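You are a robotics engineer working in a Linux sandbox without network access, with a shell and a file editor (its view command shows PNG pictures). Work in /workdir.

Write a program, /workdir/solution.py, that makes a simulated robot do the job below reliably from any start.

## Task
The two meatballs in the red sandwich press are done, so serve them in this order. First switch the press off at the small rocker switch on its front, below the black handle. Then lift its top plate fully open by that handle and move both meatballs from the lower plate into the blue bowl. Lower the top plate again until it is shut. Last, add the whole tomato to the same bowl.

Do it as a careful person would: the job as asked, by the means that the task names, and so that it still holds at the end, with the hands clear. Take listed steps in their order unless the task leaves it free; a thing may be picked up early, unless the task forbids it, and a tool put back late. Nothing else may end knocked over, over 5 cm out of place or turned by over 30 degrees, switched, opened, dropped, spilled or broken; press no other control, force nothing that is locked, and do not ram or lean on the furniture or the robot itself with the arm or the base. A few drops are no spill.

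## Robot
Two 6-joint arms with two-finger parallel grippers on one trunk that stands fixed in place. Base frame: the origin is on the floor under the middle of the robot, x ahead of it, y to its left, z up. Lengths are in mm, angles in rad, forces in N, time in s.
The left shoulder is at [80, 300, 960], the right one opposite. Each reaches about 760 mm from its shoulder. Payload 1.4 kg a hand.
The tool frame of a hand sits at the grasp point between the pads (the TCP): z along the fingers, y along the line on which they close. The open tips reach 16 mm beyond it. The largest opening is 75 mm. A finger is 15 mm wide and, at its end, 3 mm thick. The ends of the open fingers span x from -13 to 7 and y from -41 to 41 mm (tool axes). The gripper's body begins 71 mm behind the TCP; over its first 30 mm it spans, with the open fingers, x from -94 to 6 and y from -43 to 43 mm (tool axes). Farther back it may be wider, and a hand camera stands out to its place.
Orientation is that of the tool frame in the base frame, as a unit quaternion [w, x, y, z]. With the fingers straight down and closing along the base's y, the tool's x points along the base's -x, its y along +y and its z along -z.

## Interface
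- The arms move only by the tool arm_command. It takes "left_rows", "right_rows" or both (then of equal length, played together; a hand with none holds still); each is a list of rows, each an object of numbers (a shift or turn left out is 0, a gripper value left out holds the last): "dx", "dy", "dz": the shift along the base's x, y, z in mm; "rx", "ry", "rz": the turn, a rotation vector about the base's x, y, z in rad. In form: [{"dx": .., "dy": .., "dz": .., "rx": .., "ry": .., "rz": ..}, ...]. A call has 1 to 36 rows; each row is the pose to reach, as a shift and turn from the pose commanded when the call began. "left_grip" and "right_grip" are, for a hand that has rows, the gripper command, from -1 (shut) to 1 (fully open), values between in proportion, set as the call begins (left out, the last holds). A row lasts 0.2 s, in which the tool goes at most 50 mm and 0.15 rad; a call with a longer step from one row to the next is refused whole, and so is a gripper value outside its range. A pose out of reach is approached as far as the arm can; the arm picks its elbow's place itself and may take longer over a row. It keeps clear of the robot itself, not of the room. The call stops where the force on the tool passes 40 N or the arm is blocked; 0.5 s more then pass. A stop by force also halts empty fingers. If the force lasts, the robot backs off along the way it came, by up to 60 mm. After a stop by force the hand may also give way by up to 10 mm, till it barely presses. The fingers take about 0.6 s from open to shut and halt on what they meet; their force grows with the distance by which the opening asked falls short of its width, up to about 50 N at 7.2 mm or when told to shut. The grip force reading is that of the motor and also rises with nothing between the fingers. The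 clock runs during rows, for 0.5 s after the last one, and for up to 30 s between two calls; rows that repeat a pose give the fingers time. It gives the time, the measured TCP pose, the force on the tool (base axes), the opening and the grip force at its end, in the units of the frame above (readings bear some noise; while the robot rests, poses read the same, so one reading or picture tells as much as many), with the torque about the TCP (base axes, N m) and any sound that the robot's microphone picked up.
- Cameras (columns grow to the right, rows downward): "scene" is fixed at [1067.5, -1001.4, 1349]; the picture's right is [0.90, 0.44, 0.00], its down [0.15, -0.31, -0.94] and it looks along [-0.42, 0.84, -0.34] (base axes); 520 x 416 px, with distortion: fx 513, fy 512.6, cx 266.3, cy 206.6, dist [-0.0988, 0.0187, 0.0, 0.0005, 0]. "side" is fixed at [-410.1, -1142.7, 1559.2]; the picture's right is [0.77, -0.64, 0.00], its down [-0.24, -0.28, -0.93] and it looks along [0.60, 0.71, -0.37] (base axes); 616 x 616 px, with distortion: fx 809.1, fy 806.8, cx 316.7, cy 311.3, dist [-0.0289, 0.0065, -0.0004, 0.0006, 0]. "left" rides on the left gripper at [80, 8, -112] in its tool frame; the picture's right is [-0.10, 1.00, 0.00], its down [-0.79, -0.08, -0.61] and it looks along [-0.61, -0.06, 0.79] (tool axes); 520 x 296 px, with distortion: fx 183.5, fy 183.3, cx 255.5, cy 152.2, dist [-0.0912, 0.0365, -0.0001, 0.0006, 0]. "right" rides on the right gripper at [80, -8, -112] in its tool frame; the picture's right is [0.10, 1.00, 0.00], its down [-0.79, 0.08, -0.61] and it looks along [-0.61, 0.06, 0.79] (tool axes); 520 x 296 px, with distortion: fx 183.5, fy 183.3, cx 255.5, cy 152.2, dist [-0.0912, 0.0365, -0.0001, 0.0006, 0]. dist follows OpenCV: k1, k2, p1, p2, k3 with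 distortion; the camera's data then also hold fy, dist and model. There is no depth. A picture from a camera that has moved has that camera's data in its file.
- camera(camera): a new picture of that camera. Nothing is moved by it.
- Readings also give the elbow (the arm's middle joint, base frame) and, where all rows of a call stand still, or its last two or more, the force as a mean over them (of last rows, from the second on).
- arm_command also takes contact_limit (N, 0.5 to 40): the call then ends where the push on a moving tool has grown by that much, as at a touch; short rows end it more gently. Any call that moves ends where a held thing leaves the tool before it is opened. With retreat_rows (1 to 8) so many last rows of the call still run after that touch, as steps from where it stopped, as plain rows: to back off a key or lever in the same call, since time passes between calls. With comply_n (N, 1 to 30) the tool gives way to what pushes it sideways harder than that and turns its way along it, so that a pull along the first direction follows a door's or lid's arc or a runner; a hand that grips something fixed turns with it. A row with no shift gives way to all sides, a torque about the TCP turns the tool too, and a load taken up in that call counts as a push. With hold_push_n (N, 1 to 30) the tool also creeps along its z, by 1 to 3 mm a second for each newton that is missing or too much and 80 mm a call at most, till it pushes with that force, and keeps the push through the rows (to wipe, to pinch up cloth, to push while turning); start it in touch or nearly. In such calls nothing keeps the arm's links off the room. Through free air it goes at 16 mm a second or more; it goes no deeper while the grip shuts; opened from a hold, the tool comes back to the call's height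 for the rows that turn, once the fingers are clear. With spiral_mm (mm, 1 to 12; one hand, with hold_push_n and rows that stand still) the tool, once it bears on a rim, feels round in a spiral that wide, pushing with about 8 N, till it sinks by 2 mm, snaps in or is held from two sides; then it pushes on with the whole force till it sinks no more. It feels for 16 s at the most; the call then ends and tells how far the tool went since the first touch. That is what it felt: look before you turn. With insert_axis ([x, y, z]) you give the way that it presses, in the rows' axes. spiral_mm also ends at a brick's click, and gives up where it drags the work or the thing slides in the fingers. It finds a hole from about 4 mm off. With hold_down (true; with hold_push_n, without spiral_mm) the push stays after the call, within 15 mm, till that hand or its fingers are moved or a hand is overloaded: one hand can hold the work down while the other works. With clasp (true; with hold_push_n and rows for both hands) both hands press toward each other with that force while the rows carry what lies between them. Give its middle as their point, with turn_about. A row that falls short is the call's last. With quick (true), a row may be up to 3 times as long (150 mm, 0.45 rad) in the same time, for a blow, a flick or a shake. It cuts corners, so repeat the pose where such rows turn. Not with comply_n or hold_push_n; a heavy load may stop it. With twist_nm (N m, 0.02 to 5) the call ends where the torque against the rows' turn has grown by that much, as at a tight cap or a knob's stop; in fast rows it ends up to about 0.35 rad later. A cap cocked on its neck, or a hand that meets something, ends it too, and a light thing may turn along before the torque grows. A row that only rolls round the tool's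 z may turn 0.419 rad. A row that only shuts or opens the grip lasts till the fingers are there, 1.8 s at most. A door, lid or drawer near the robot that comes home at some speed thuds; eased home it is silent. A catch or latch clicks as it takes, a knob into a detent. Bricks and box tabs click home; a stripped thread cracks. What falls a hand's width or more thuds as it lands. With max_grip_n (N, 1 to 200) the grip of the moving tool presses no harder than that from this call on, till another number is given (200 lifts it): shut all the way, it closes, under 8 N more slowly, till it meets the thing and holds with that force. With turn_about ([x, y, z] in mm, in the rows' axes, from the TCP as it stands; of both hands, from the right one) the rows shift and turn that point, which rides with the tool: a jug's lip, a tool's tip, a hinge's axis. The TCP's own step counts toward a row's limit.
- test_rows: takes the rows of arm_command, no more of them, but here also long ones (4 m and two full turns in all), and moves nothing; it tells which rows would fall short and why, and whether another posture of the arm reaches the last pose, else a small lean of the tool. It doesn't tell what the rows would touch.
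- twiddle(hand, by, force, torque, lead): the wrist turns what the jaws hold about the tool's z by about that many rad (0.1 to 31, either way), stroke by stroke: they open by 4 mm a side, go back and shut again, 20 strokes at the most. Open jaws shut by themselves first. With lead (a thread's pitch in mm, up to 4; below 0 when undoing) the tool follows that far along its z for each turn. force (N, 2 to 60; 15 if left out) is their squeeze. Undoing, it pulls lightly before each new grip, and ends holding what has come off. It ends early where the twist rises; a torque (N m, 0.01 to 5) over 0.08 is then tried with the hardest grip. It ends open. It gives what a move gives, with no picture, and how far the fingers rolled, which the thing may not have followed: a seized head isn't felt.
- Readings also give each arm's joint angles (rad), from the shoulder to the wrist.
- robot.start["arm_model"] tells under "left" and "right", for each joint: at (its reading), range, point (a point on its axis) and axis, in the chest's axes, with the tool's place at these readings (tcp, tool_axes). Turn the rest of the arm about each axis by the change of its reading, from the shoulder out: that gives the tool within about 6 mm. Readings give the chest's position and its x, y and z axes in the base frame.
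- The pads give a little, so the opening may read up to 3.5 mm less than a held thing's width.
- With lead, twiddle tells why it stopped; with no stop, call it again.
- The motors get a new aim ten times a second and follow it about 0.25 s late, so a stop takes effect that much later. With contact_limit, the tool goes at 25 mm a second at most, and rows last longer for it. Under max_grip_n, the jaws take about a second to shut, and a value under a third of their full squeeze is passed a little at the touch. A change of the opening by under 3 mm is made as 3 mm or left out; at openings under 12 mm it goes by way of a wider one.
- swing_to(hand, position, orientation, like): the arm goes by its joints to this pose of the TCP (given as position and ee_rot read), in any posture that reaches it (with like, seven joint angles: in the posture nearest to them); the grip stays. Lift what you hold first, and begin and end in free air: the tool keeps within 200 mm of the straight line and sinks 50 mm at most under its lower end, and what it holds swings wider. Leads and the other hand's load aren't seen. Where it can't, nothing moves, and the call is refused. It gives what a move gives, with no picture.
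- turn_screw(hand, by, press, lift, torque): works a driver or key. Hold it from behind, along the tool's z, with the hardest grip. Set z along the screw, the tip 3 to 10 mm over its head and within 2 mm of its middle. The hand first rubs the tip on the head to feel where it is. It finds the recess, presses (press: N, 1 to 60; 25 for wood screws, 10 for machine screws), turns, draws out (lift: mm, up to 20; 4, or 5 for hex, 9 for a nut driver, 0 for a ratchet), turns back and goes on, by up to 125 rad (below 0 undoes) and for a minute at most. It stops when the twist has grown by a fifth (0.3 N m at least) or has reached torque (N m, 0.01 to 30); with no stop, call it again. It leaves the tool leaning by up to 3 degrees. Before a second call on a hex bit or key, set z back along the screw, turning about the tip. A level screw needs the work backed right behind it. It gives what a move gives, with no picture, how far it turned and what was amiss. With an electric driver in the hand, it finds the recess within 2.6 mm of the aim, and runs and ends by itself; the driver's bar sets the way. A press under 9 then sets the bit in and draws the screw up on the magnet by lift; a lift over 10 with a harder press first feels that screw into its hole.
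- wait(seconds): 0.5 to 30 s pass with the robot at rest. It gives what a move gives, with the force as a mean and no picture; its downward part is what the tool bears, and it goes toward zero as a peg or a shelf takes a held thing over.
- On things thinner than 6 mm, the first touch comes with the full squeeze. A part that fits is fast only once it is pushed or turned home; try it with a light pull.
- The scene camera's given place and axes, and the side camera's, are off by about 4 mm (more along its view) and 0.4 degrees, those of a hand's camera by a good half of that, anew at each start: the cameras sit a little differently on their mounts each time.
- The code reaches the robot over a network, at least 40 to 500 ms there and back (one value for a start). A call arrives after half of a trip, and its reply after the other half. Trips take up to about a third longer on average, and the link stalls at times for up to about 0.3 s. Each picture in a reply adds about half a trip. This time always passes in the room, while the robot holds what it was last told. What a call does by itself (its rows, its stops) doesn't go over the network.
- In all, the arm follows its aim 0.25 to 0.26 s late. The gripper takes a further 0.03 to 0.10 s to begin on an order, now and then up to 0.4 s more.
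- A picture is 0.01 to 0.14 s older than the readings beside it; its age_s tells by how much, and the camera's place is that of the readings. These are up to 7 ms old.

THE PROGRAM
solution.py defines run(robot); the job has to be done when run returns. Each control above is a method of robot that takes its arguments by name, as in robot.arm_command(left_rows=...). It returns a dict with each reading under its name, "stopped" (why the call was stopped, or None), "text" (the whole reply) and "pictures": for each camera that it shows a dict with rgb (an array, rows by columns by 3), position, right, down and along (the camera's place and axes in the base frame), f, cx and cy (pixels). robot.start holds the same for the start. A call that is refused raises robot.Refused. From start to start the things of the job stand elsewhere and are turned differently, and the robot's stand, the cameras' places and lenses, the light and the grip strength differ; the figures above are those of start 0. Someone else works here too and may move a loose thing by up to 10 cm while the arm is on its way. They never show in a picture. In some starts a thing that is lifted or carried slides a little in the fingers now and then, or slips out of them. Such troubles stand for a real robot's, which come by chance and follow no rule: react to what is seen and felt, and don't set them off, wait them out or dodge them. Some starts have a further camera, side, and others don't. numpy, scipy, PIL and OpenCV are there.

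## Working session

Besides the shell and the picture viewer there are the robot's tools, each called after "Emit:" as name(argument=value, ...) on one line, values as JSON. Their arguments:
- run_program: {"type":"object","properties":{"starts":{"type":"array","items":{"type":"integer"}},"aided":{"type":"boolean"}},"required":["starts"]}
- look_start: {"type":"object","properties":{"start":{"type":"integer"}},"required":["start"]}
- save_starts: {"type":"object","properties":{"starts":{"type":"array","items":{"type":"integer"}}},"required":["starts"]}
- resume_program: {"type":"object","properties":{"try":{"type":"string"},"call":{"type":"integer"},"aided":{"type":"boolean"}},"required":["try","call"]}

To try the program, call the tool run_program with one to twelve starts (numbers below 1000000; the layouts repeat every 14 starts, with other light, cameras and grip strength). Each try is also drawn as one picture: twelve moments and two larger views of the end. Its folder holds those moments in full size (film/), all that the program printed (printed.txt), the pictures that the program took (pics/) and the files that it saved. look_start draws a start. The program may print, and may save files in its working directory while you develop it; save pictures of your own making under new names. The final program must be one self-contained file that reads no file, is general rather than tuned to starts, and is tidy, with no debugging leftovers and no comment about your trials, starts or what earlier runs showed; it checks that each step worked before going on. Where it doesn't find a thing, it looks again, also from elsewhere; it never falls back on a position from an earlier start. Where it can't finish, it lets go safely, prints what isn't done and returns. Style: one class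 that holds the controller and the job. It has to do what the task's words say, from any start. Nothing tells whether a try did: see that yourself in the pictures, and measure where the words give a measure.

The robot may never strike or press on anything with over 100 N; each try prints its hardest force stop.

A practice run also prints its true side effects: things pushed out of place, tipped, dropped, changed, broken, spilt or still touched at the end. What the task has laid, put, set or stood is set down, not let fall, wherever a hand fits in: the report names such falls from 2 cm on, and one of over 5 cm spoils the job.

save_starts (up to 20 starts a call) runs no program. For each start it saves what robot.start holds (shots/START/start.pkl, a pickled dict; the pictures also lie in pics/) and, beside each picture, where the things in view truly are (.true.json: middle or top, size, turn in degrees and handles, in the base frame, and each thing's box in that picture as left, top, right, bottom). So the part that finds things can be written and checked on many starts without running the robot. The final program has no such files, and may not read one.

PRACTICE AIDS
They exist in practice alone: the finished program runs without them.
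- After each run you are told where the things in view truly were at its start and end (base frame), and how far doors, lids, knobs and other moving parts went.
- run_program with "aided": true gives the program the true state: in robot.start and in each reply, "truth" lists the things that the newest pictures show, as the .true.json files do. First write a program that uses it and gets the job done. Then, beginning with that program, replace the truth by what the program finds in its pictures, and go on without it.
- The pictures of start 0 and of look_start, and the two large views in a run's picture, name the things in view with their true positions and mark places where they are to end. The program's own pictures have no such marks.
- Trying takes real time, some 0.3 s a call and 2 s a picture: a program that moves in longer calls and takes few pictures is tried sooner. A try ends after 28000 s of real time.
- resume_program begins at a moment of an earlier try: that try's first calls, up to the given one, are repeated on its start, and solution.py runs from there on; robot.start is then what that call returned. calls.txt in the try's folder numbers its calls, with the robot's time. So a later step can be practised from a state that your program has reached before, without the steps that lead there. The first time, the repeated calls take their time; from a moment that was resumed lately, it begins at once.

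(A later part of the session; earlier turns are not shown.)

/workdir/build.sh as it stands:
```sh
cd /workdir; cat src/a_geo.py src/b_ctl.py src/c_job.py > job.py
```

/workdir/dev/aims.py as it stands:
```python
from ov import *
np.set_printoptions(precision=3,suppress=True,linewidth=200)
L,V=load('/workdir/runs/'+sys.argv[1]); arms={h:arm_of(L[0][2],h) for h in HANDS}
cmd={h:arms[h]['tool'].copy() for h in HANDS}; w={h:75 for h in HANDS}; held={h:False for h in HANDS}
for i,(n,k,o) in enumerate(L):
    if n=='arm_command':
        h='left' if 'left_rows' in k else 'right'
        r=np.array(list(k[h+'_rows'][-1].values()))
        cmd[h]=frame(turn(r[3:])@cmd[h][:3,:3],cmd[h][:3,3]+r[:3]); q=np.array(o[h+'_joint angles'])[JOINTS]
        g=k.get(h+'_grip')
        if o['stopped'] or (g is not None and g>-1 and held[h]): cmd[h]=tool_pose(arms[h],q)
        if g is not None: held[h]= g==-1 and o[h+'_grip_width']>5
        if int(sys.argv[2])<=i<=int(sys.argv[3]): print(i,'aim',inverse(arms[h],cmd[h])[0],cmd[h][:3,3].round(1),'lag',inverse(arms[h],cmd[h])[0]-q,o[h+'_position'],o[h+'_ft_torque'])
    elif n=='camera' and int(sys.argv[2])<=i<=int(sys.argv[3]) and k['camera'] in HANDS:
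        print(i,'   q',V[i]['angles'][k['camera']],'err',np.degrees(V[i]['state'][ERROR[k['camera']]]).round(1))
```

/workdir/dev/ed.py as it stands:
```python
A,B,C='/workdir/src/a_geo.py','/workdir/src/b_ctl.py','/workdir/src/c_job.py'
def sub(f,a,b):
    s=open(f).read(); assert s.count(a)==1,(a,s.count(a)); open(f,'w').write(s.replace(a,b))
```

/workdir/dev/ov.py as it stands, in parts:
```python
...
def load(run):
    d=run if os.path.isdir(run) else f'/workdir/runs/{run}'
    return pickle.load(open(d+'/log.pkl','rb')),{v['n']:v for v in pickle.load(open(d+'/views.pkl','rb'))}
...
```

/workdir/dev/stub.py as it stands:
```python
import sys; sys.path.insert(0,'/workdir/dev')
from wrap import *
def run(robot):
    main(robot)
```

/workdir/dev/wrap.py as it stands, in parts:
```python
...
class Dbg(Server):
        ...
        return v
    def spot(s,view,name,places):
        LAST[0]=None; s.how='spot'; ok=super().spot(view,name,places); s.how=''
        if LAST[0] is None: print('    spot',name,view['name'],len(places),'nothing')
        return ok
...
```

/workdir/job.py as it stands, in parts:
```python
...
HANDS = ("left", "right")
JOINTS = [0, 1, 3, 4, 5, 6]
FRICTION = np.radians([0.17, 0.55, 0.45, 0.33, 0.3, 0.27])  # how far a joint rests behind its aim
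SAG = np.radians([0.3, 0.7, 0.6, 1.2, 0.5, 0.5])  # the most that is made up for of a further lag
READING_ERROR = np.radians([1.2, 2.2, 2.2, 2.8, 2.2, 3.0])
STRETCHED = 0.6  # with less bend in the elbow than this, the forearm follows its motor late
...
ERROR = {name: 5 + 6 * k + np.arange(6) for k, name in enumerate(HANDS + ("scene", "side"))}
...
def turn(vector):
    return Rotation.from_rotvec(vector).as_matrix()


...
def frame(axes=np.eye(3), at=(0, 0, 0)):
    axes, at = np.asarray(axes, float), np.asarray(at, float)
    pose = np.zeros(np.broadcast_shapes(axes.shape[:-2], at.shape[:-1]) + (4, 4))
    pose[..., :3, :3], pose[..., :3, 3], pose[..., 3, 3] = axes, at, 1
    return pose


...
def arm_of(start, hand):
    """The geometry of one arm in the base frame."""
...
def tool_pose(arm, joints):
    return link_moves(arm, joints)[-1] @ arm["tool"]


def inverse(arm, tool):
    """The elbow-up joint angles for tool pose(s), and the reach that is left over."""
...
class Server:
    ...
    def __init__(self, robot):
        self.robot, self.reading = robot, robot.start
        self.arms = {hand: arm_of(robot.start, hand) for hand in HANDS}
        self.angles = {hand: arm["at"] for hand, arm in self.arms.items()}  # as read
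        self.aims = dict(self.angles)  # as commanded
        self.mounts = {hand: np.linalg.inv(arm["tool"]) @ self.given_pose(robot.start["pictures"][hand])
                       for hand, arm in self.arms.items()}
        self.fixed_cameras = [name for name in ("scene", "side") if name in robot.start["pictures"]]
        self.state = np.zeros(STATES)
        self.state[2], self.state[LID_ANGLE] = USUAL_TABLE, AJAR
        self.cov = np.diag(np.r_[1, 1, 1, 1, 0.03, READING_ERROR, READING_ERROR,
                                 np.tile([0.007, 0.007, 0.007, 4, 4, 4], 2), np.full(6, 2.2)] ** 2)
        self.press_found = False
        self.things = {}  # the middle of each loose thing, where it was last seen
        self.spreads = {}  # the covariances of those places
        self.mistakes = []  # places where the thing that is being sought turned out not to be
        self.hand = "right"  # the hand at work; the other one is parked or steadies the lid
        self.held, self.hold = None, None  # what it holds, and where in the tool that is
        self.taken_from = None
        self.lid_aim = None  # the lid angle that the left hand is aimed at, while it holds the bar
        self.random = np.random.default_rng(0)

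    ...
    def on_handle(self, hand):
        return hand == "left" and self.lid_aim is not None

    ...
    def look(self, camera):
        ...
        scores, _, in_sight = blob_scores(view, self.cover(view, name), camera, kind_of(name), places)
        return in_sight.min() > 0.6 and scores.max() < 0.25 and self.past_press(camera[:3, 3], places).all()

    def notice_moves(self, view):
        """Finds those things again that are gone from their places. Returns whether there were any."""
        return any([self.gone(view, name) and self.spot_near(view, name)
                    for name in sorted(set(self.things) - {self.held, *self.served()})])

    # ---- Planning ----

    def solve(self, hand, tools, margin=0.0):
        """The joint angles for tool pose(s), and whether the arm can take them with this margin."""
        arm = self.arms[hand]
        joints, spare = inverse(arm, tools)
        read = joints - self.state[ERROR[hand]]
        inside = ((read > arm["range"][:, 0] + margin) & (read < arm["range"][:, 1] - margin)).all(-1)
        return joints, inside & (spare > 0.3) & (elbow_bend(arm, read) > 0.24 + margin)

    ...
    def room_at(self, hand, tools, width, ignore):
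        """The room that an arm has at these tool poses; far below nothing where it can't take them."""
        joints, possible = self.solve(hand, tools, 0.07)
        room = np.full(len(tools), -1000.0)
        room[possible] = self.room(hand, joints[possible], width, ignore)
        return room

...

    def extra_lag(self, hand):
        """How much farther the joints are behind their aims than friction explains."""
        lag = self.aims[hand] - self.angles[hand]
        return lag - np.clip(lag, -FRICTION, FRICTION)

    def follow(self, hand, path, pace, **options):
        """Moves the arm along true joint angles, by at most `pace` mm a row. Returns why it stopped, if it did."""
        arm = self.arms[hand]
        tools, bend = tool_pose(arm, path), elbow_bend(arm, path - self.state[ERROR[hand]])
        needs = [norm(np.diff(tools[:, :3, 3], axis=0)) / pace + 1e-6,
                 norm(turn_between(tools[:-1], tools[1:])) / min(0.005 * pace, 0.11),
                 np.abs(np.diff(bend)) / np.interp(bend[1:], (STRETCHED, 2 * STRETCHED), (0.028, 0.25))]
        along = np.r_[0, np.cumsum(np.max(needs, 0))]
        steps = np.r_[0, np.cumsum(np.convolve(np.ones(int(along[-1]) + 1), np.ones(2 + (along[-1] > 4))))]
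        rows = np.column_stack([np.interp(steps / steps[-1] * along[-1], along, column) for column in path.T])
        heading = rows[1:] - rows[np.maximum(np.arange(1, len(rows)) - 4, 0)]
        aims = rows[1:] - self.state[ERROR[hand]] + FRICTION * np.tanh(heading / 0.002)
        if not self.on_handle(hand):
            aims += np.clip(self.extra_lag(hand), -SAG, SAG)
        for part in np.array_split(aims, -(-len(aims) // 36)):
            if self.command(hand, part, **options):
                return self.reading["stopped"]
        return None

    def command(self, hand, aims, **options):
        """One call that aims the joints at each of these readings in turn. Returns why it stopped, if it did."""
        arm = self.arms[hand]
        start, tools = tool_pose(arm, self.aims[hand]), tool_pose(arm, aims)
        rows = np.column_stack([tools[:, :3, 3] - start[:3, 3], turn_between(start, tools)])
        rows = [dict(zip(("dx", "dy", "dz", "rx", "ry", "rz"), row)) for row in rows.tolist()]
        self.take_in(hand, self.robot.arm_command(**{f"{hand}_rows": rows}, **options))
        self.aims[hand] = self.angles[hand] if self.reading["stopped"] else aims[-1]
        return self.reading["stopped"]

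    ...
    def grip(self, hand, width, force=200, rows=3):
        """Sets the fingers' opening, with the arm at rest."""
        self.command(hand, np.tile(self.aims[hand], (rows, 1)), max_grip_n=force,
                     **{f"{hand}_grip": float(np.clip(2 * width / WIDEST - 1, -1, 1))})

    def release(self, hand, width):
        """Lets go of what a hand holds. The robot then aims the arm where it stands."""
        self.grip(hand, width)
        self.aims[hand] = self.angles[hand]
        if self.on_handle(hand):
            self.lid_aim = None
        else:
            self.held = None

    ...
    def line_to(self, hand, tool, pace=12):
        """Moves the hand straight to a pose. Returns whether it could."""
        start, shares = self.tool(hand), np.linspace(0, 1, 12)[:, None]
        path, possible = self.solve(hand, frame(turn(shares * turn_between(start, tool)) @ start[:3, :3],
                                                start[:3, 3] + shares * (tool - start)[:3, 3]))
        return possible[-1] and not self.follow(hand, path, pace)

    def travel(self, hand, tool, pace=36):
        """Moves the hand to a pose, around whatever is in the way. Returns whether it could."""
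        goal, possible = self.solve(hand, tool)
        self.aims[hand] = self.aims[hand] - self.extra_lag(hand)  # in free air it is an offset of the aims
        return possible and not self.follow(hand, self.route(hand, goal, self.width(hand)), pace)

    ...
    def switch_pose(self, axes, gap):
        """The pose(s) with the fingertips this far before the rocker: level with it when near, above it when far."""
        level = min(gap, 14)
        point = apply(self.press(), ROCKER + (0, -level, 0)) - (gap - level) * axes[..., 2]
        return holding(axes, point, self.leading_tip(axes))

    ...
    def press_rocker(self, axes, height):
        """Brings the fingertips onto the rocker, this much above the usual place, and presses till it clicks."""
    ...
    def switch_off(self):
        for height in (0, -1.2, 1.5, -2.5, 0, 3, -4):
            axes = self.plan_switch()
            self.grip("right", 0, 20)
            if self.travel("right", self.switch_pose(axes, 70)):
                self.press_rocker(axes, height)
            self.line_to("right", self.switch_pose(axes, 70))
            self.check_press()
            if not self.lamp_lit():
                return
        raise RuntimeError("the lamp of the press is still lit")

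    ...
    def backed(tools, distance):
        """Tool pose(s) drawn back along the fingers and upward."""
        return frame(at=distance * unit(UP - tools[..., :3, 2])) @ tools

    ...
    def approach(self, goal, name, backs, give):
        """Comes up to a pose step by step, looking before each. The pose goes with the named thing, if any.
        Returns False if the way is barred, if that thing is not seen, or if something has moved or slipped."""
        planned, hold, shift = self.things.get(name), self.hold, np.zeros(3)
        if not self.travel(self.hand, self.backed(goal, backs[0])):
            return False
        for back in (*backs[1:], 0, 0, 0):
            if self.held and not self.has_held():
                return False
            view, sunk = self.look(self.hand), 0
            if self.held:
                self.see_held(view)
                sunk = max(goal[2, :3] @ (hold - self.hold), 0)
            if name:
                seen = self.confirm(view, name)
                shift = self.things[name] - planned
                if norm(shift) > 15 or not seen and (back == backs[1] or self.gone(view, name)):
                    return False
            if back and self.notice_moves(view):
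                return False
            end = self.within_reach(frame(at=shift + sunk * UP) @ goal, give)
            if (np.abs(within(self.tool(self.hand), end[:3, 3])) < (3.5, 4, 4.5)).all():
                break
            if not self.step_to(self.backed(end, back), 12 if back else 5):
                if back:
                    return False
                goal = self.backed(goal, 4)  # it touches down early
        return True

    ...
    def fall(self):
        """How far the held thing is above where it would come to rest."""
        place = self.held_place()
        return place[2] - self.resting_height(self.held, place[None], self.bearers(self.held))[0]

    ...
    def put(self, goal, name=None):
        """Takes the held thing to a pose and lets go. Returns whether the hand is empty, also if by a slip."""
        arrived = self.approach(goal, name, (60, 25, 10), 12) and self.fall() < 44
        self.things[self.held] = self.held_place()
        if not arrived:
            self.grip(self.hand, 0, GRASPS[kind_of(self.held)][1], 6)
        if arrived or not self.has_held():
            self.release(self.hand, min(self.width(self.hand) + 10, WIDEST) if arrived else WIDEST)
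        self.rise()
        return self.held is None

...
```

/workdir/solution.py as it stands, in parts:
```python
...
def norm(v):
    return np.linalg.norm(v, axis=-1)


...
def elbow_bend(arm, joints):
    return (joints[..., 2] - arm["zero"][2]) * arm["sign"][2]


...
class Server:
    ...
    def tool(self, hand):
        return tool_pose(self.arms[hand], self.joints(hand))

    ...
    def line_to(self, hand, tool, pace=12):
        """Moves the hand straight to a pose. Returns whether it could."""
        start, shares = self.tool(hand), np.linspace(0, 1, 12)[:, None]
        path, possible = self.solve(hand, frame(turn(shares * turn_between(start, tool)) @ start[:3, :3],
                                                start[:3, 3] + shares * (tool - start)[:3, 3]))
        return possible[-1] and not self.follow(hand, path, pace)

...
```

```bash
cd /workdir/dev; python3 aims.py 025_start37 70 114; python3 - <<'E'
from ov import *
L,V=load('/workdir/runs/025_start37')
a=arm_of(L[0][2],'right'); print(a['range'], a['zero'],a['sign'],a['lengths'])
E
```

```text
70 aim [0.592 0.449 0.952 1.046 1.175 0.673] [ 407.4   41.  1109.9] lag [ 0.002  0.013 -0.01   0.001 -0.01   0.003] [406.8, 38.1, 1112.0] [-0.08, -0.03, 0.04]
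71 aim [ 0.638  0.896  1.216  0.038  1.606 -0.06 ] [582.6  76.8 882.3] lag [ 0.004  0.018  0.003 -0.006  0.006 -0.006] [584.2, 76.2, 893.3] [-0.02, 0.12, -0.03]
72    q [ 0.634  0.878  1.213  0.043  1.6   -0.053] err [-0.6 -0.3  1.4 -0.  -1.2  3.7]
73 aim [ 0.636  0.671  1.322  0.148  1.6   -0.057] [555.8  56.8 954.5] lag [ 0.002 -0.017  0.006  0.008  0.003 -0.003] [558.3, 57.1, 948.8] [0.05, -0.03, -0.06]
74 aim [ 0.636  0.671  1.322  0.148  1.6   -0.057] [555.8  56.8 954.5] lag [ 0.001 -0.017  0.006  0.008 -0.002 -0.003] [558.2, 57.0, 948.7] [0.08, -0.01, 0.0]
75 aim [ 0.604  0.059  1.644  0.624  1.851 -0.471] [ 447.5 -112.1 1065.2] lag [-0.002 -0.009  0.003  0.008  0.01  -0.005] [448.8, -107.9, 1063.4] [0.06, -0.03, 0.0]
76    q [ 0.606  0.068  1.643  0.614  1.84  -0.465] err [-0.5 -0.4  1.1 -0.3 -1.8  3.4]
77 aim [ 0.604  0.059  1.644  0.624  1.851 -0.471] [ 447.5 -112.1 1065.2] lag [-0.002 -0.009  0.003  0.006  0.004 -0.007] [448.8, -108.7, 1063.2] [0.04, -0.01, 0.02]
78 aim [ 0.663  0.934  1.005  0.383  1.607 -0.049] [560.3  79.8 888.7] lag [ 0.003  0.021 -0.025  0.004 -0.011  0.007] [559.5, 74.7, 892.2] [-0.08, 0.02, 0.01]
79    q [ 0.661  0.913  1.03   0.379  1.618 -0.055] err [-1.1  0.1  1.1 -0.4 -1.9  3.1]
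80 aim [ 0.67   1.03   0.954  0.335  1.603 -0.04 ] [566.9  92.5 857. ] lag [ 0.005  0.016 -0.013 -0.005 -0.004  0.007] [567.5, 87.3, 860.6] [-0.03, -0.04, 0.05]
81    q [ 0.665  1.014  0.967  0.34   1.607 -0.047] err [-1.1  0.1  1.1 -0.5 -2.   3.1]
82 aim [ 0.674  1.103  0.901  0.312  1.617 -0.042] [574.1  97.9 835.6] lag [ 0.004  0.021 -0.022  0.001  0.003  0.005] [573.6, 94.4, 840.7] [-0.01, 0.03, 0.03]
83    q [ 0.67   1.082  0.921  0.311  1.615 -0.047] err [-1.2  0.1  1.1 -0.6 -2.1  3.1]
84 aim [ 0.671  1.159  0.85   0.323  1.617 -0.043] [577.2  98.2 818.6] lag [ 0.003  0.016 -0.012  0.002  0.003  0.004] [577.7, 96.8, 824.4] [-0.02, 0.0, 0.03]
85    q [ 0.669  1.142  0.863  0.321  1.615 -0.047] err [-1.2  0.1  1.1 -0.5 -2.2  3.1]
86 aim [ 0.671  1.159  0.85   0.323  1.617 -0.043] [577.2  98.2 818.6] lag [ 0.003  0.014 -0.009  0.002  0.001  0.004] [578.1, 97.8, 824.9] [-0.02, 0.05, 0.02]
87 aim [ 0.669  0.918  1.029  0.39   1.614 -0.047] [554.   78.5 887.9] lag [ 0.001 -0.019  0.003  0.008  0.    -0.   ] [554.8, 78.2, 878.2] [-0.01, -0.06, -0.03]
88    q [ 0.668  0.938  1.026  0.383  1.615 -0.047] err [-1.1  0.1  1.2 -0.5 -2.2  3. ]
89 aim [ 0.079  1.103  1.042 -0.054  1.628 -0.043] [ 739.3 -257.6  839.1] lag [-0.001  0.017  0.004 -0.01  -0.002  0.004] [740.3, -257.5, 850.1] [-0.04, 0.07, -0.01]
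90    q [ 0.08   1.089  1.031 -0.039  1.63  -0.046] err [-0.9 -0.2  1.3 -0.4 -2.4  3.5]
91 aim [ 0.079  1.103  1.042 -0.054  1.628 -0.043] [ 739.3 -257.6  839.1] lag [-0.001  0.017  0.004 -0.01   0.     0.004] [740.2, -257.4, 849.9] [-0.05, 0.03, -0.01]
92 aim [ 0.079  0.834  1.261 -0.009  1.626 -0.047] [ 703.9 -260.5  910.4] lag [-0.    -0.018  0.001  0.008 -0.002  0.   ] [704.3, -260.9, 900.7] [0.02, -0.1, -0.04]
93 aim [ 0.198  0.772  0.85   0.601  1.808 -1.384] [ 690.  -256.5 1053.4] lag [ 0.006 -0.02  -0.005 -0.005  0.007 -0.009] [690.9, -258.5, 1036.7] [0.04, -0.03, -0.07]
94    q [ 0.19   0.792  0.86   0.602  1.799 -1.375] err [-1.  -0.2  1.3 -0.5 -2.2  3.7]
95 aim [ 0.024  0.636  1.105  0.439  1.242 -1.145] [ 678.1 -269.2 1035.5] lag [-0.004 -0.012 -0.012  0.001 -0.006  0.003] [677.5, -267.9, 1023.8] [-0.09, 0.04, 0.0]
96    q [ 0.027  0.647  1.119  0.435  1.247 -1.148] err [-0.8 -0.1  1.2 -0.4 -2.   3.6]
97 aim [ 0.287  1.117  1.019 -0.077  1.904  0.137] [ 727.9 -153.7  847.5] lag [ 0.003  0.016 -0.002 -0.     0.003  0.01 ] [729.1, -155.1, 856.9] [-0.04, 0.07, 0.11]
98    q [ 0.284  1.104  1.014 -0.072  1.901  0.127] err [-0.8 -0.1  1.2 -0.4 -2.   3.6]
99 aim [ 0.274  1.289  0.811 -0.046  1.879  0.131] [ 748.7 -153.5  814.2] lag [-0.004  0.017 -0.016  0.006 -0.004  0.004] [747.3, -151.3, 818.9] [0.04, -0.06, -0.05]
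101    q [ 0.278  1.278  0.819 -0.048  1.883  0.127] err [-0.5 -0.1  1.1 -0.4 -2.   3.6]
102 aim [ 0.26   1.369  0.698 -0.01   1.876  0.125] [ 757.2 -160.7  801.3] lag [-0.007  0.016 -0.021  0.009 -0.009  0.001] [755.9, -158.0, 805.5] [0.05, 0.0, -0.02]
104    q [ 0.266  1.356  0.71  -0.015  1.884  0.125] err [-0.5 -0.1  1.1 -0.4 -2.1  3.6]
105 aim [0.257 1.438 0.575 0.041 1.873 0.123] [ 764. -161.  797.] lag [-0.005  0.021 -0.024  0.004 -0.007 -0.003] [762.2, -158.4, 801.6] [-0.02, 0.01, -0.04]
107    q [0.262 1.427 0.579 0.048 1.881 0.126] err [-0.5 -0.1  1.1 -0.4 -2.1  3.6]
108 aim [0.258 1.438 0.587 0.022 1.875 0.123] [ 764.2 -160.2  795.4] lag [-0.004  0.019 -0.012 -0.004 -0.001 -0.003] [763.6, -157.9, 802.6] [0.02, 0.02, -0.04]
110    q [0.262 1.425 0.585 0.033 1.876 0.126] err [-0.6 -0.1  1.1 -0.4 -2.2  3.6]
111 aim [0.26  1.44  0.578 0.02  1.876 0.123] [ 765.7 -158.9  798.2] lag [-0.002  0.014 -0.012  0.004 -0.005 -0.003] [765.8, -157.9, 804.3] [0.03, -0.03, -0.01]
112 aim [0.264 1.424 0.59  0.016 1.883 0.126] [ 765.8 -156.7  804.9] lag [ 0.  0. -0. -0. -0.  0.] [765.8, -157.6, 804.5] [0.02, 0.01, -0.01]
113 aim [ 0.287  1.074  1.044 -0.092  1.906  0.14 ] [ 728.9 -153.6  868.4] lag [ 0.008 -0.029  0.004 -0.005  0.011  0.013] [727.3, -158.6, 849.9] [-0.02, 0.1, 0.05]
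114 aim [ 0.287  1.074  1.044 -0.092  1.906  0.14 ] [ 728.9 -153.6  868.4] lag [ 0.008 -0.026 -0.001  0.002  0.012  0.011] [727.1, -158.5, 849.8] [-0.07, 0.07, 0.05]
[[-2.58  3.02]
 [-1.54  2.06]
 [ 0.03  3.05]
 [-1.54  1.54]
 [ 0.03  3.11]
 [-2.06  2.06]] [ 0.    1.57  0.24 -0.24  1.57  0.  ] [ 1. -1.  1.  1. -1.  1.] [263.99 252.21  74.04]
```

```bash
cd /workdir/dev; python3 hts.py 024 025_start43 025_start44 025_start46 025_start38 025_start39 | awk '{ if ($1=="==") print; else print $1,$2,$3,$(NF-5),$(NF-4),$(NF-3),$(NF-2),$(NF-1),$NF, $0~/p2|p3/ ? "FAR" : "" }' | cut -c1-100
```

```text
== 024_start21
plan h 30 58/58 41/41 33/33 dxy [-4. 3.] FAR
plan h 37 61/62 48/48 40/42 dxy [-10. 1.] FAR
plan h 62 89/90 73/75 66/67 dxy [-3. 2.] 
== 024_start23
plan h 49 74/73 72/70 53/52 dxy [-5. 4.] FAR
plan h 52 68/68 57/57 55/55 dxy [-2. -0.] FAR
plan h 63 87/87 72/72 67/67 dxy [-5. 4.] FAR
== 024_start28
plan h 46 59/57 51/49 45/43 dxy [-2. -1.] FAR
plan h 51 74/75 64/63 55/55 dxy [-4. 1.] FAR
plan h 61 80/82 70/70 63/64 dxy [-5. 1.] FAR
== 024_start30
plan h 25 52/51 40/37 31/28 dxy [-2. 1.] 
plan h 38 52/53 45/47 48/47 dxy [-4. -1.] 
plan h 63 85/86 74/75 62/64 dxy [2. 2.] 
== 024_start31
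plan h 24 37/35 29/28 28/26 dxy [-7. -3.] 
plan h 25 55/53 41/38 29/26 dxy [-6. -3.] 
plan h 63 70/71 64/65 dxy [ 1. -0.] 
== 024_start33
plan h 23 31/28 28/24 dxy [ 0. -2.] 
plan h 42 72/71 54/54 44/43 dxy [-6. -3.] 
plan h 62 67/66 66/66 dxy [ 0. -1.] 
== 024_start34
plan h 24 40/41 34/33 34/32 dxy [8. 2.] 
plan h 39 64/62 50/48 42/39 dxy [-6. -1.] 
plan h 63 92/92 79/78 65/64 dxy [-2. -1.] 
== 024_start35
plan h 30 46/47 35/36 37/39 dxy [-4. 0.] FAR
plan h 37 64/65 50/52 37/20 dxy [23. 7.] FAR
plan h 63 75/77 67/68 69/68 dxy [-0. 1.] FAR
== 024_start36
plan h 42 64/66 54/55 43/45 dxy [-12. -1.] FAR
plan h 46 69/68 55/52 48/45 dxy [-0. 1.] FAR
plan h 63 78/79 69/67 66/67 dxy [-5. 2.] FAR
== 024_start40
plan h 52 66/64 59/58 56/55 dxy [-5. -1.] FAR
plan h 52 75/76 64/65 55/58 dxy [-11. -1.] FAR
plan h 63 83/86 71/73 66/68 dxy [0. 0.] FAR
== 024_start41
plan h 49 [-6. -2.] p29: dxy [0. 0.] FAR
plan h 51 73/75 60/58 51/50 dxy [-4. 1.] FAR
plan h 48 69/72 58/59 49/50 dxy [-5. 0.] FAR
plan h 63 82/83 67/68 65/66 dxy [1. 2.] FAR
== 024_start42
plan h 42 68/68 57/53 47/44 dxy [-2. 1.] FAR
plan h 48 77/78 62/60 54/54 dxy [-5. -0.] FAR
plan h 63 86/87 71/71 65/66 dxy [-0. 2.] FAR
== 025_start43
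plan h 27 [10. 1.] p46: 88/87 237/234 284/280 
plan h 50 64/63 60/60 51/49 dxy [-6. -2.] FAR
plan h 43 [-14. -2.] p41: 105/104 244/244 240/240 
plan h 49 55/55 54/55 53/54 dxy [-2. -1.] FAR
plan h 62 73/79 66/71 65/70 dxy [19. 10.] FAR
== 025_start44
plan h 36 [22. 6.] p31: 94/94 265/264 302/301 FAR
plan h 30 48/44 37/33 41/38 dxy [-3. -0.] 
plan h 38 [13. 4.] p33: 97/100 272/269 271/269 FAR
plan h 37 61/60 46/47 38/36 dxy [-6. -3.] 
plan h 63 [0. 2.] p62: 125/124 243/244 271/273 
plan h 63 87/89 73/75 63/65 dxy [4. 0.] 
== 025_start46
plan h 23 [-5. -2.] p63: 93/90 226/223 209/209 
plan h 23 45/45 33/33 24/24 dxy [-1. 1.] 
plan h 28 [24. 5.] p34: 102/101 268/269 222/224 FAR
plan h 28 53/52 37/36 27/27 dxy [6. 1.] FAR
plan h 63 1. -1.] p39: 104/105 292/291 227/229 FAR
plan h 63 71/73 66/68 dxy [ 3. -0.] 
== 025_start38
plan h 28 [22. 4.] p32: 86/84 222/220 219/218 FAR
plan h 23 36/35 28/27 27/24 dxy [-3. -1.] 
plan h 36 [-20. -8.] p71: 110/110 270/269 268/268 
plan h 39 63/67 51/54 40/42 dxy [-2. -1.] FAR
plan h 62 [-1. -0.] p43: 119/120 243/245 268/269 
plan h 62 79/80 70/72 70/72 dxy [3. 1.] 
== 025_start39
plan h 23 [8. 1.] p45: 88/85 248/245 245/243 
plan h 23 45/46 37/35 28/25 dxy [1. 2.] 
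plan h 37 48/52 43/46 42/46 dxy [20. 7.] FAR
plan h 59 [12. 7.] p27: 107/106 244/244 223/226 FAR
plan h 61 86/87 72/74 63/64 dxy [0. 1.] 
```

```bash
cd /workdir/dev; cat > lags.py <<'E'
from ov import *
import glob
np.set_printoptions(precision=1,suppress=True,linewidth=200)
for pat in sys.argv[1:]:
  for d in sorted(glob.glob('/workdir/runs/'+pat+'*')):
    L,V=load(d); arms={h:arm_of(L[0][2],h) for h in HANDS}
    cmd={h:arms[h]['tool'].copy() for h in HANDS}; held={h:False for h in HANDS}; rec={h:[] for h in HANDS}; prev={h:arms[h]['at'] for h in HANDS}
    for i,(n,k,o) in enumerate(L):
        if n=='arm_command':
            h='left' if 'left_rows' in k else 'right'
            R=np.array([list(r.values()) for r in k[h+'_rows']]); r=R[-1]; r0=R[max(len(R)-4,0)]
            before=inverse(arms[h],frame(turn(r0[3:])@cmd[h][:3,:3],cmd[h][:3,3]+r0[:3]))[0]
            cmd[h]=frame(turn(r[3:])@cmd[h][:3,:3],cmd[h][:3,3]+r[:3]); q=np.array(o[h+'_joint angles'])[JOINTS]
            g=k.get(h+'_grip')
            if o['stopped'] or (g is not None and g>-1 and held[h]): cmd[h]=tool_pose(arms[h],q)
            if g is not None: held[h]= g==-1 and o[h+'_grip_width']>5
            a=inverse(arms[h],cmd[h])[0]
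            if len(R)>5 and not(h=='left' and held[h]): rec[h].append((a-q,a-before))
    for h in ['right']:
        lag=np.array([x[0] for x in rec[h]])*1000; hd=np.array([x[1] for x in rec[h]])
        up=[np.median(lag[hd[:,j]>0.005,j]) for j in range(6)]; dn=[np.median(lag[hd[:,j]<-0.005,j]) for j in range(6)]
        print(os.path.basename(d),h,'fric',(np.array(up)-dn)/2,'bias',(np.array(up)+dn)/2,'max',np.abs(lag).max(0).round())
print(FRICTION*1000,SAG*1000)
E
python3 lags.py 024 025
```

```text
024_start21 right fric [1.9 9.9 7.2 8.5 6.6 5.8] bias [ 1.4 -3.7 -9.2  1.9 -1.8 -1.7] max [11. 37. 79. 57. 19. 13.]
024_start23 right fric [ 5.4 10.8  5.8  7.6  5.2  5.9] bias [ 0.7 -0.2 -7.5  5.   0.3  2.4] max [11. 28. 46. 37. 11. 17.]
024_start28 right fric [ 3.3 17.7  6.5  6.6  5.8  5.1] bias [-2.7 -2.8 -1.5 -3.  -1.3 -2.5] max [14. 43. 56. 40. 26. 11.]
024_start30 right fric [ 2.7 12.4 15.   9.   3.9  5.8] bias [  0.9  -1.2 -18.7   6.4  -3.5  -2.3] max [  9.  37. 106.  81.  18.  18.]
024_start31 right fric [ 4.9 14.5  5.4  9.9  6.3  4.5] bias [-0.7 -5.9 -4.4  2.5 -1.6 -2.4] max [20. 39. 35. 27. 16. 10.]
024_start33 right fric [ 3.2 13.5  7.4  6.3  3.1  5. ] bias [-1.8 -4.5 -4.5  3.7  0.1  1. ] max [ 9. 35. 98. 52. 17. 14.]
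024_start34 right fric [ 4.2 14.1  8.1 11.2  5.7  4.1] bias [ 0.6 -1.7 -8.2  7.5  0.6  0.7] max [17. 35. 50. 40. 31. 21.]
024_start35 right fric [ 1.  15.5  7.9 11.5  5.5  3.6] bias [-0.4 -4.4 -8.8  3.3 -2.9 -1.5] max [12. 37. 45. 40. 17. 11.]
024_start36 right fric [ 1.7 14.2  5.  11.5  4.2  7.6] bias [-1.9 -2.9 -2.5  2.3 -0.9 -0.7] max [11. 40. 46. 50. 21. 14.]
024_start40 right fric [ 1.9 14.8 10.3  9.3  8.6  5.2] bias [ 0.4 -3.9 -5.8  3.  -1.4 -0.1] max [ 8. 42. 42. 42. 19. 14.]
024_start41 right fric [ 3.  14.9  7.8  8.2  7.3  7.7] bias [-0.6 -0.7 -4.8  2.5 -3.3 -0.7] max [ 8. 35. 52. 52. 20. 14.]
024_start42 right fric [ 3.7 14.4  8.   9.   3.3  5.7] bias [-0.6 -1.9 -0.9 -0.1 -3.3 -0.7] max [13. 42. 63. 53. 27. 11.]
025_start37 right fric [ 5.4 16.4 11.4  4.6  7.2  7. ] bias [ -1.3  -1.3 -10.7   4.1  -1.   -0.5] max [13. 32. 82. 43. 23. 20.]
025_start38 right fric [ 3.6 12.6  8.2 10.   3.7  5.4] bias [ 1.7 -6.1 -7.8  2.7  0.8  0.8] max [11. 41. 94. 75. 21. 12.]
025_start39 right fric [ 3.7 14.5  9.7  8.8  8.8  5.2] bias [ 0.5 -2.8 -6.7  6.4 -1.   0.6] max [14. 33. 65. 58. 22. 10.]
025_start43 right fric [ 3.9 15.9  5.   4.1  6.4  5. ] bias [-0.2 -1.2 -2.  -1.3 -1.9  1. ] max [10. 32. 33. 44. 22. 13.]
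025_start44 right fric [0.8 9.2 8.  7.7 7.  7.9] bias [-1.7 -2.5 -9.4 -5.8 -1.7 -0.2] max [ 35. 150. 116. 117.  30.  46.]
025_start46 right fric [ 1.9 12.2  8.7  8.7  4.7  6.2] bias [ 0.1 -8.8 -1.3 -1.3 -1.5 -2.9] max [14. 42. 59. 42. 28. 19.]
[3.  9.6 7.9 5.8 5.2 4.7] [ 5.2 12.2 10.5 20.9  8.7  8.7]
```

```bash
cd /workdir/dev; python3 - <<'E'
s=open('wrap.py').read()
s=s.replace("    def spot(s,view,name,places):","""    def line_to(s,hand,tool,pace=12):
        d=norm((tool-s.tool(hand))[:3,3]); r=super().line_to(hand,tool,pace); s.target=(hand,tool,'line',d) if r else None; return r
    def travel(s,hand,tool,pace=36):
        d=norm((tool-s.tool(hand))[:3,3]); r=super().travel(hand,tool,pace); s.target=(hand,tool,'travel',d) if r else None; return r
    def nudge(s,*a): s.target=None; return super().nudge(*a)
    def swing_lid(s,*a): s.target=None; return super().swing_lid(*a)
    def view_of(s,cam,pic):
        v=super().view_of(cam,pic); t=getattr(s,'target',None)
        if t and t[0]==cam:
            e=(s.tool(cam)-t[1])[:3,3]; s.target=None
            print(f'    MISS {cam} {t[2]} {t[3]:.0f} bend {elbow_bend(s.arms[cam],s.angles[cam]):.2f} held {int(bool(s.held))} {e[0]:.1f} {e[1]:.1f} {e[2]:.1f}')
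        return v
    def spot(s,view,name,places):""")
open('wrap.py','w').write(s)
E
cat > miss.py <<'E'
import sys,glob,numpy as np
np.set_printoptions(precision=1,suppress=True)
for pat in sys.argv[1:]:
    R=[l.split() for d in glob.glob('/workdir/runs/'+pat+'*') for l in open(d+'/debug.txt') if l.startswith('    MISS')]
    print(pat)
    for kind,lo,hi in (('travel',0,1e9),('line',25,1e9),('line',11,25),('line',0,11)):
        for b0,b1 in ((0,.6),(.6,9)):
            e=np.array([r[-3:] for r in R if r[2]==kind and lo<=float(r[3])<hi and b0<=float(r[5])<b1],float)
            if len(e): n=np.linalg.norm(e,axis=1); print(f'  {kind} {lo}+ bend {b0}+ n={len(e)} mean {e.mean(0)} rms {np.sqrt((e**2).mean(0))} p50 {np.median(n):.1f} p90 {np.percentile(n,90):.1f} max {n.max():.1f}')
E
cp stub.py ../solution.py
```

```text
(no output)
```

Emit:
run_program(starts=[37,40,23,30,42,34], aided=true)

```text
start 37: the program ran to its end; ended at 299 s after 187 calls; force stops 0; side effects: meatball was let fall 2 cm into its place; picture: runs/027_start37/film.png
truly, at the start (base frame, mm): sandwich press switch middle [580.0, -48.0, 767.0], turned to 7.0 degrees (shut -7.0, open 7.0); sandwich press plate middle [614.0, 110.0, 853.0], turned to 8.5 degrees (shut 0.0, open 100.0); meatball middle [582.0, 94.0, 815.0], turned -128.0 degrees; blue rice bowl middle [752.0, -162.0, 768.0], turned 81.0 degrees; meatball middle [497.0, 152.0, 815.0], turned -90.0 degrees; tomato middle [581.0, -199.0, 766.0], turned 29.0 degrees; sandwich press middle [629.0, 121.0, 774.0], turned -55.0 degrees; sandwich press cord middle [757.0, 281.0, 775.0]
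truly, at the end (base frame, mm): sandwich press switch middle [580.0, -48.0, 768.0], turned to -7.0 degrees (shut -7.0, open 7.0); sandwich press plate middle [611.0, 107.0, 833.0], turned to -0.0 degrees (shut 0.0, open 100.0); meatball middle [770.0, -164.0, 761.0], turned -158.0 degrees; blue rice bowl middle [752.0, -162.0, 768.0], turned 81.0 degrees; tomato middle [759.0, -149.0, 801.0], turned 34.0 degrees
truly, parts that move: sandwich press switch turns from -7 (shut) to 7 (open) degrees: 7 at the start, -7 to 7 on the way, -7 at the end; sandwich press plate turns from 0 (shut) to 100 (open) degrees: 8.5 at the start, -0 to 100 on the way, -0 at the end
    spot tomato right @press [297.2 -48.   60.3] err [ 1.5  0.4 -0.7] r+0.3 30 0.94
[187] t=298.6 right n=24 p=[ 349.2 -415.4 1000.8] F=[ 6.2 -1.7  3.3] w=72.6 f=0.1 
The meatballs and the tomato are in the bowl; the press is off and shut.
 calls 188

start 40: the program ran to its end; ended at 325 s after 202 calls; force stops 0; side effects: meatball was let fall 3 cm into its place; meatball was let fall 3 cm into its place; picture: runs/027_start40/film.png
truly, at the start (base frame, mm): sandwich press switch middle [580.0, 2.0, 767.0], turned to 7.0 degrees (shut -7.0, open 7.0); sandwich press plate middle [614.0, 160.0, 853.0], turned to 8.3 degrees (shut 0.0, open 100.0); meatball middle [611.0, 79.0, 815.0], turned -119.0 degrees; blue rice bowl middle [766.0, -128.0, 768.0], turned 16.0 degrees; meatball middle [563.0, 164.0, 815.0], turned 39.0 degrees; tomato middle [524.0, -116.0, 766.0], turned -89.0 degrees; sandwich press middle [629.0, 171.0, 774.0], turned -55.0 degrees; sandwich press cord middle [757.0, 331.0, 775.0]
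truly, at the end (base frame, mm): sandwich press switch middle [580.0, 2.0, 768.0], turned to -7.0 degrees (shut -7.0, open 7.0); sandwich press plate middle [610.0, 157.0, 833.0], turned to -0.0 degrees (shut 0.0, open 100.0); meatball middle [784.0, -126.0, 760.0], turned -140.0 degrees; blue rice bowl middle [766.0, -129.0, 768.0], turned 13.0 degrees; meatball middle [750.0, -133.0, 760.0], turned 68.0 degrees; tomato middle [774.0, -131.0, 801.0], turned -100.0 degrees; sandwich press middle [629.0, 171.0, 774.0], turned -55.0 degrees
truly, parts that move: sandwich press switch turns from -7 (shut) to 7 (open) degrees: 7 at the start, -7 to 7 on the way, -7 at the end; sandwich press plate turns from 0 (shut) to 100 (open) degrees: 8.3 at the start, -0 to 100 on the way, -0 at the end
    confirm tomato right @press [330.4 -57.   64.8] err [-0.2 -2.5  3.8] r+0.1 34 1.00
[202] t=324.7 right n=23 p=[ 359.7 -418.3 1006.1] F=[ 3.  -1.2  2. ] w=71.4 f=0.1 
The meatballs and the tomato are in the bowl; the press is off and shut.
 calls 203

start 23: the program ran to its end; ended at 339 s after 193 calls; force stops 0; side effects: meatball was let fall 2 cm into its place; picture: runs/027_start23/film.png
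truly, at the start (base frame, mm): sandwich press switch middle [580.0, -48.0, 767.0], turned to 7.0 degrees (shut -7.0, open 7.0); sandwich press plate middle [614.0, 110.0, 853.0], turned to 8.5 degrees (shut 0.0, open 100.0); meatball middle [582.0, 94.0, 815.0], turned -128.0 degrees; blue rice bowl middle [752.0, -162.0, 768.0], turned 81.0 degrees; meatball middle [497.0, 152.0, 815.0], turned -90.0 degrees; tomato middle [581.0, -199.0, 766.0], turned 29.0 degrees; sandwich press middle [629.0, 121.0, 774.0], turned -55.0 degrees; sandwich press cord middle [757.0, 281.0, 775.0]
truly, at the end (base frame, mm): sandwich press switch middle [580.0, -48.0, 768.0], turned to -7.0 degrees (shut -7.0, open 7.0); sandwich press plate middle [611.0, 107.0, 833.0], turned to -0.0 degrees (shut 0.0, open 100.0); meatball middle [767.0, -150.0, 761.0], turned 172.0 degrees; blue rice bowl middle [752.0, -162.0, 768.0], turned 81.0 degrees; meatball middle [747.0, -178.0, 759.0], turned -55.0 degrees; tomato middle [755.0, -160.0, 804.0], turned 47.0 degrees
truly, parts that move: sandwich press switch turns from -7 (shut) to 7 (open) degrees: 7 at the start, -7 to 7 on the way, -7 at the end; sandwich press plate turns from 0 (shut) to 100 (open) degrees: 8.5 at the start, -0 to 100 on the way, -0 at the end
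    confirm tomato right @press [303.4 -58.3  64. ] err [1.5 0.5 0. ] r+0.7 34 1.00
[193] t=338.8 right n=24 p=[ 353.6 -413.3  997.5] F=[ 3.2  0.4 -0.5] w=72.8 f=0.1 
The meatballs and the tomato are in the bowl; the press is off and shut.
 calls 194

start 30: the program ran to its end; ended at 316 s after 192 calls; force stops 0; side effects: none; picture: runs/027_start30/film.png
truly, at the start (base frame, mm): sandwich press switch middle [480.0, 2.0, 767.0], turned to 7.0 degrees (shut -7.0, open 7.0); sandwich press plate middle [514.0, 159.0, 850.0], turned to 7.0 degrees (shut 0.0, open 100.0); meatball middle [520.0, 29.0, 815.0], turned -64.0 degrees; blue rice bowl middle [693.0, -144.0, 768.0], turned 107.0 degrees; meatball middle [465.0, 103.0, 815.0], turned 24.0 degrees; tomato middle [404.0, -74.0, 766.0], turned -90.0 degrees; sandwich press middle [529.0, 171.0, 774.0], turned -55.0 degrees; sandwich press cord middle [657.0, 331.0, 775.0]
truly, at the end (base frame, mm): sandwich press switch middle [480.0, 2.0, 768.0], turned to -7.0 degrees (shut -7.0, open 7.0); sandwich press plate middle [510.0, 157.0, 833.0], turned to -0.0 degrees (shut 0.0, open 100.0); meatball middle [709.0, -137.0, 761.0], turned -95.0 degrees; blue rice bowl middle [693.0, -144.0, 768.0], turned 107.0 degrees; tomato middle [694.0, -160.0, 796.0], turned -145.0 degrees; sandwich press middle [529.0, 171.0, 774.0], turned -55.0 degrees; sandwich press cord middle [657.0, 331.0, 775.0]
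truly, parts that move: sandwich press switch turns from -7 (shut) to 7 (open) degrees: 7 at the start, -7 to 7 on the way, -7 at the end; sandwich press plate turns from 0 (shut) to 100 (open) degrees: 7 at the start, -0 to 100 on the way, -0 at the end
    spot tomato right @press [366.3 -55.3  58.8] err [ 0.5 -0.6  2.8] r+0.6 29 0.97
[192] t=315.7 right n=21 p=[ 346.3 -405.7 1001.3] F=[ 3.5 -1.5  1.2] w=70.8 f=0.0 
The meatballs and the tomato are in the bowl; the press is off and shut.
 calls 193

start 42: the program ran to its end; ended at 313 s after 193 calls; force stops 0; side effects: meatball was let fall 3 cm into its place; picture: runs/027_start42/film.png
truly, at the start (base frame, mm): sandwich press switch middle [580.0, 2.0, 767.0], turned to 7.0 degrees (shut -7.0, open 7.0); sandwich press plate middle [614.0, 160.0, 851.0], turned to 7.4 degrees (shut 0.0, open 100.0); meatball middle [617.0, 51.0, 815.0], turned 79.0 degrees; blue rice bowl middle [768.0, -121.0, 768.0], turned 94.0 degrees; meatball middle [562.0, 111.0, 815.0], turned -88.0 degrees; tomato middle [504.0, -86.0, 766.0], turned 19.0 degrees; sandwich press middle [629.0, 171.0, 774.0], turned -55.0 degrees; sandwich press cord middle [757.0, 331.0, 775.0]
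truly, at the end (base frame, mm): sandwich press switch middle [580.0, 2.0, 768.0], turned to -7.0 degrees (shut -7.0, open 7.0); sandwich press plate middle [610.0, 157.0, 833.0], turned to -0.0 degrees (shut 0.0, open 100.0); meatball middle [784.0, -113.0, 761.0], turned 51.0 degrees; blue rice bowl middle [768.0, -121.0, 768.0], turned 93.0 degrees; meatball middle [755.0, -131.0, 759.0], turned 0.0 degrees; tomato middle [781.0, -133.0, 800.0], turned 5.0 degrees; sandwich press middle [629.0, 171.0, 774.0], turned -55.0 degrees
truly, parts that move: sandwich press switch turns from -7 (shut) to 7 (open) degrees: 7 at the start, -7 to 7 on the way, -7 at the end; sandwich press plate turns from 0 (shut) to 100 (open) degrees: 7.4 at the start, -0 to 100 on the way, -0 at the end
    spot tomato right @press [335.4 -51.4  60.5] err [-0.8 -1.6  0.5] r+0.4 30 1.00
[193] t=312.7 right n=23 p=[ 358.3 -415.1  999.5] F=[1.6 0.3 0.5] w=71.0 f=0.0 
The meatballs and the tomato are in the bowl; the press is off and shut.
 calls 194

start 34: the program ran to its end; ended at 325 s after 188 calls; force stops 0; side effects: none; picture: runs/027_start34/film.png
truly, at the start (base frame, mm): sandwich press switch middle [530.0, -48.0, 767.0], turned to 7.0 degrees (shut -7.0, open 7.0); sandwich press plate middle [564.0, 110.0, 852.0], turned to 7.8 degrees (shut 0.0, open 100.0); meatball middle [560.0, 13.0, 815.0], turned -151.0 degrees; blue rice bowl middle [641.0, -169.0, 768.0], turned 133.0 degrees; tomato middle [497.0, -248.0, 766.0], turned 7.0 degrees; sandwich press middle [579.0, 121.0, 774.0], turned -55.0 degrees; sandwich press cord middle [707.0, 281.0, 775.0]; sandwich press plug middle [800.0, 300.0, 754.0], turned -90.0 degrees
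truly, at the end (base frame, mm): sandwich press switch middle [530.0, -48.0, 768.0], turned to -7.0 degrees (shut -7.0, open 7.0); sandwich press plate middle [561.0, 107.0, 833.0], turned to -0.0 degrees (shut 0.0, open 100.0); meatball middle [652.0, -155.0, 761.0], turned -180.0 degrees; blue rice bowl middle [638.0, -168.0, 768.0], turned 132.0 degrees; meatball middle [619.0, -167.0, 761.0], turned 87.0 degrees; tomato middle [637.0, -184.0, 795.0], turned 41.0 degrees; sandwich press middle [579.0, 121.0, 774.0], turned -55.0 degrees; sandwich press cord middle [707.0, 281.0, 775.0]
truly, parts that move: sandwich press switch turns from -7 (shut) to 7 (open) degrees: 7 at the start, -7 to 7 on the way, -7 at the end; sandwich press plate turns from 0 (shut) to 100 (open) degrees: 7.8 at the start, -0 to 100 on the way, -0 at the end
    confirm tomato right @press [ 283.8 -130.4   59.8] err [ 0.7 -3.   4.8] r+0.1 19 0.95
[188] t=324.9 right n=23 p=[ 348.6 -407.5  989.6] F=[ 3.6 -1.   1.8] w=75.0 f=0.0 
The meatballs and the tomato are in the bowl; the press is off and shut.
 calls 189
```

```bash
cd /workdir/dev; python3 miss.py 027; python3 - <<'E'
from ed import *
sub(A,'''SAG = np.radians([0.3, 0.7, 0.6, 1.2, 0.5, 0.5])  # the most that is made up for of a further lag
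''','')
sub(B,'''        self.aims = dict(self.angles)  # as commanded
''','''        self.aims = dict(self.angles)  # as commanded
        self.leads = {hand: np.zeros(6) for hand in HANDS}  # the part of the aims that only overcomes friction
''')
sub(B,'''    def extra_lag(self, hand):
        """How much farther the joints are behind their aims than friction explains."""
        lag = self.aims[hand] - self.angles[hand]
        return lag - np.clip(lag, -FRICTION, FRICTION)

''','''    def make_up(self, hand, most):
        """Lets the next moves make up for what the hand is short of its aim, by at most so many mm."""
        ends = np.array([self.aims[hand], self.angles[hand] + self.leads[hand]])
        places = tool_pose(self.arms[hand], ends)[:, :3, 3]
        self.aims[hand] = ends[0] + (ends[1] - ends[0]) * most / max(norm(places[1] - places[0]), most)

    def aim_here(self, hand):
        """Notes that the robot has set the arm's aim to where it stands."""
        self.aims[hand], self.leads[hand] = self.angles[hand], np.zeros(6)

''')
sub(B,'''        aims = rows[1:] - self.state[ERROR[hand]] + FRICTION * np.tanh(heading / 0.002)
        if not self.on_handle(hand):
            aims += np.clip(self.extra_lag(hand), -SAG, SAG)
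''','''        leads = FRICTION * np.tanh(heading / 0.002)
        aims, self.leads[hand] = rows[1:] - self.state[ERROR[hand]] + leads, leads[-1]
''')
sub(B,'''        self.aims[hand] = self.angles[hand] if self.reading["stopped"] else aims[-1]
''','''        self.aims[hand] = aims[-1]
        if self.reading["stopped"]:
            self.aim_here(hand)
''')
sub(B,'''        """Lets go of what a hand holds. The robot then aims the arm where it stands."""
        self.grip(hand, width)
        self.aims[hand] = self.angles[hand]
''','''        """Lets go of what a hand holds."""
        self.grip(hand, width)
        self.aim_here(hand)
''')
sub(B,'''        return possible[-1] and not self.follow(hand, path, pace)
''','''        self.make_up(hand, 6)
        return possible[-1] and not self.follow(hand, path, pace)
''')
sub(B,'''        self.aims[hand] = self.aims[hand] - self.extra_lag(hand)  # in free air it is an offset of the aims
''','''        self.make_up(hand, 100)
''')
sub(B,'''    # ---- Planning ----
''','''    def look_for_moves(self):
        """Whether a fixed camera shows that things have been moved. Their new places are noted."""
        return any([self.notice_moves(self.look(camera)) for camera in self.fixed_cameras])

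    # ---- Planning ----
''')
sub(C,'''            self.grip("right", 0, 20)
            if self.travel("right", self.switch_pose(axes, 70)):
                self.press_rocker(axes, height)
            self.line_to("right", self.switch_pose(axes, 70))
''','''            ready = self.switch_pose(axes, 70)
            self.grip("right", 0, 20)
            if self.room_at("right", self.backed(ready[None], 60), 0, ()) > 15:
                self.travel("right", self.backed(ready, 60))
            if self.look_for_moves() or self.notice_moves(self.look("right")):
                continue
            if self.travel("right", self.switch_pose(axes, 70)):
                self.press_rocker(axes, height)
            self.line_to("right", self.switch_pose(axes, 70))
''')
sub(C,'''        if not self.travel(self.hand, self.backed(goal, backs[0])):
            return False
''','''        if not self.travel(self.hand, self.backed(goal, backs[0])) or self.look_for_moves():
            return False
''')
sub(C,"self.fall() < 44","self.fall() < 42")
E
sh ../build.sh; grep -n "extra_lag\|SAG" ../job.py; cat moves.py; python3 moves.py 01 02 | head -60
```

```text
027
  travel 0+ bend 0+ n=9 mean [0.5 1.1 5. ] rms [0.8 1.5 6.2] p50 5.5 p90 10.5 max 10.9
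  travel 0+ bend 0.6+ n=131 mean [ 0.4  1.6 -0.5] rms [ 9.2 11.1 20.1] p50 4.0 p90 7.7 max 237.0
  line 25+ bend 0+ n=9 mean [-0.1  0.5 -0.1] rms [1.2 1.1 4.3] p50 3.9 p90 6.2 max 7.0
  line 25+ bend 0.6+ n=72 mean [-0.6  0.  -0.8] rms [2.3 1.2 5.4] p50 3.4 p90 10.4 max 15.4
  line 11+ bend 0+ n=31 mean [-0.9  0.4  3.1] rms [2.4 1.  4.3] p50 3.9 p90 6.8 max 12.4
  line 11+ bend 0.6+ n=38 mean [-0.1  0.6  0.4] rms [1.8 1.1 3. ] p50 2.6 p90 5.5 max 9.9
  line 0+ bend 0+ n=11 mean [-0.8  0.8  2.1] rms [1.4 1.3 3.8] p50 4.0 p90 6.1 max 6.4
  line 0+ bend 0.6+ n=4 mean [0.5 0.2 1.4] rms [1.4 0.4 4.5] p50 2.4 p90 7.1 max 8.6
from ov import *
import glob
# moves.py run...: sudden moves of things that no hand holds
for pat in sys.argv[1:]:
  for d in sorted(glob.glob('/workdir/runs/'+pat+'*')):
    if not os.path.exists(d+'/log.pkl'): continue
    L=pickle.load(open(d+'/log.pkl','rb')); last={}; out=''
    for i,(n,k,o) in enumerate(L):
        for t in o.get('truth',[]):
            nm=t['name']; c=np.array(t['centre'])
            if nm in('blue rice bowl','sandwich press','tomato','strawberry'):
                if nm in last and norm((c-last[nm])[:2])>12 and abs(c[2]-last[nm][2])<3 and c[2]<780: out+=f' [{i}] {nm} {c-last[nm]}'
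                last[nm]=c
    if out: print(os.path.basename(d),out)
025_start39  [13] tomato [29. 10.  0.] [15] tomato [14.  3.  0.]
025_start46  [11] blue rice bowl [ 79. -14.   0.]
```

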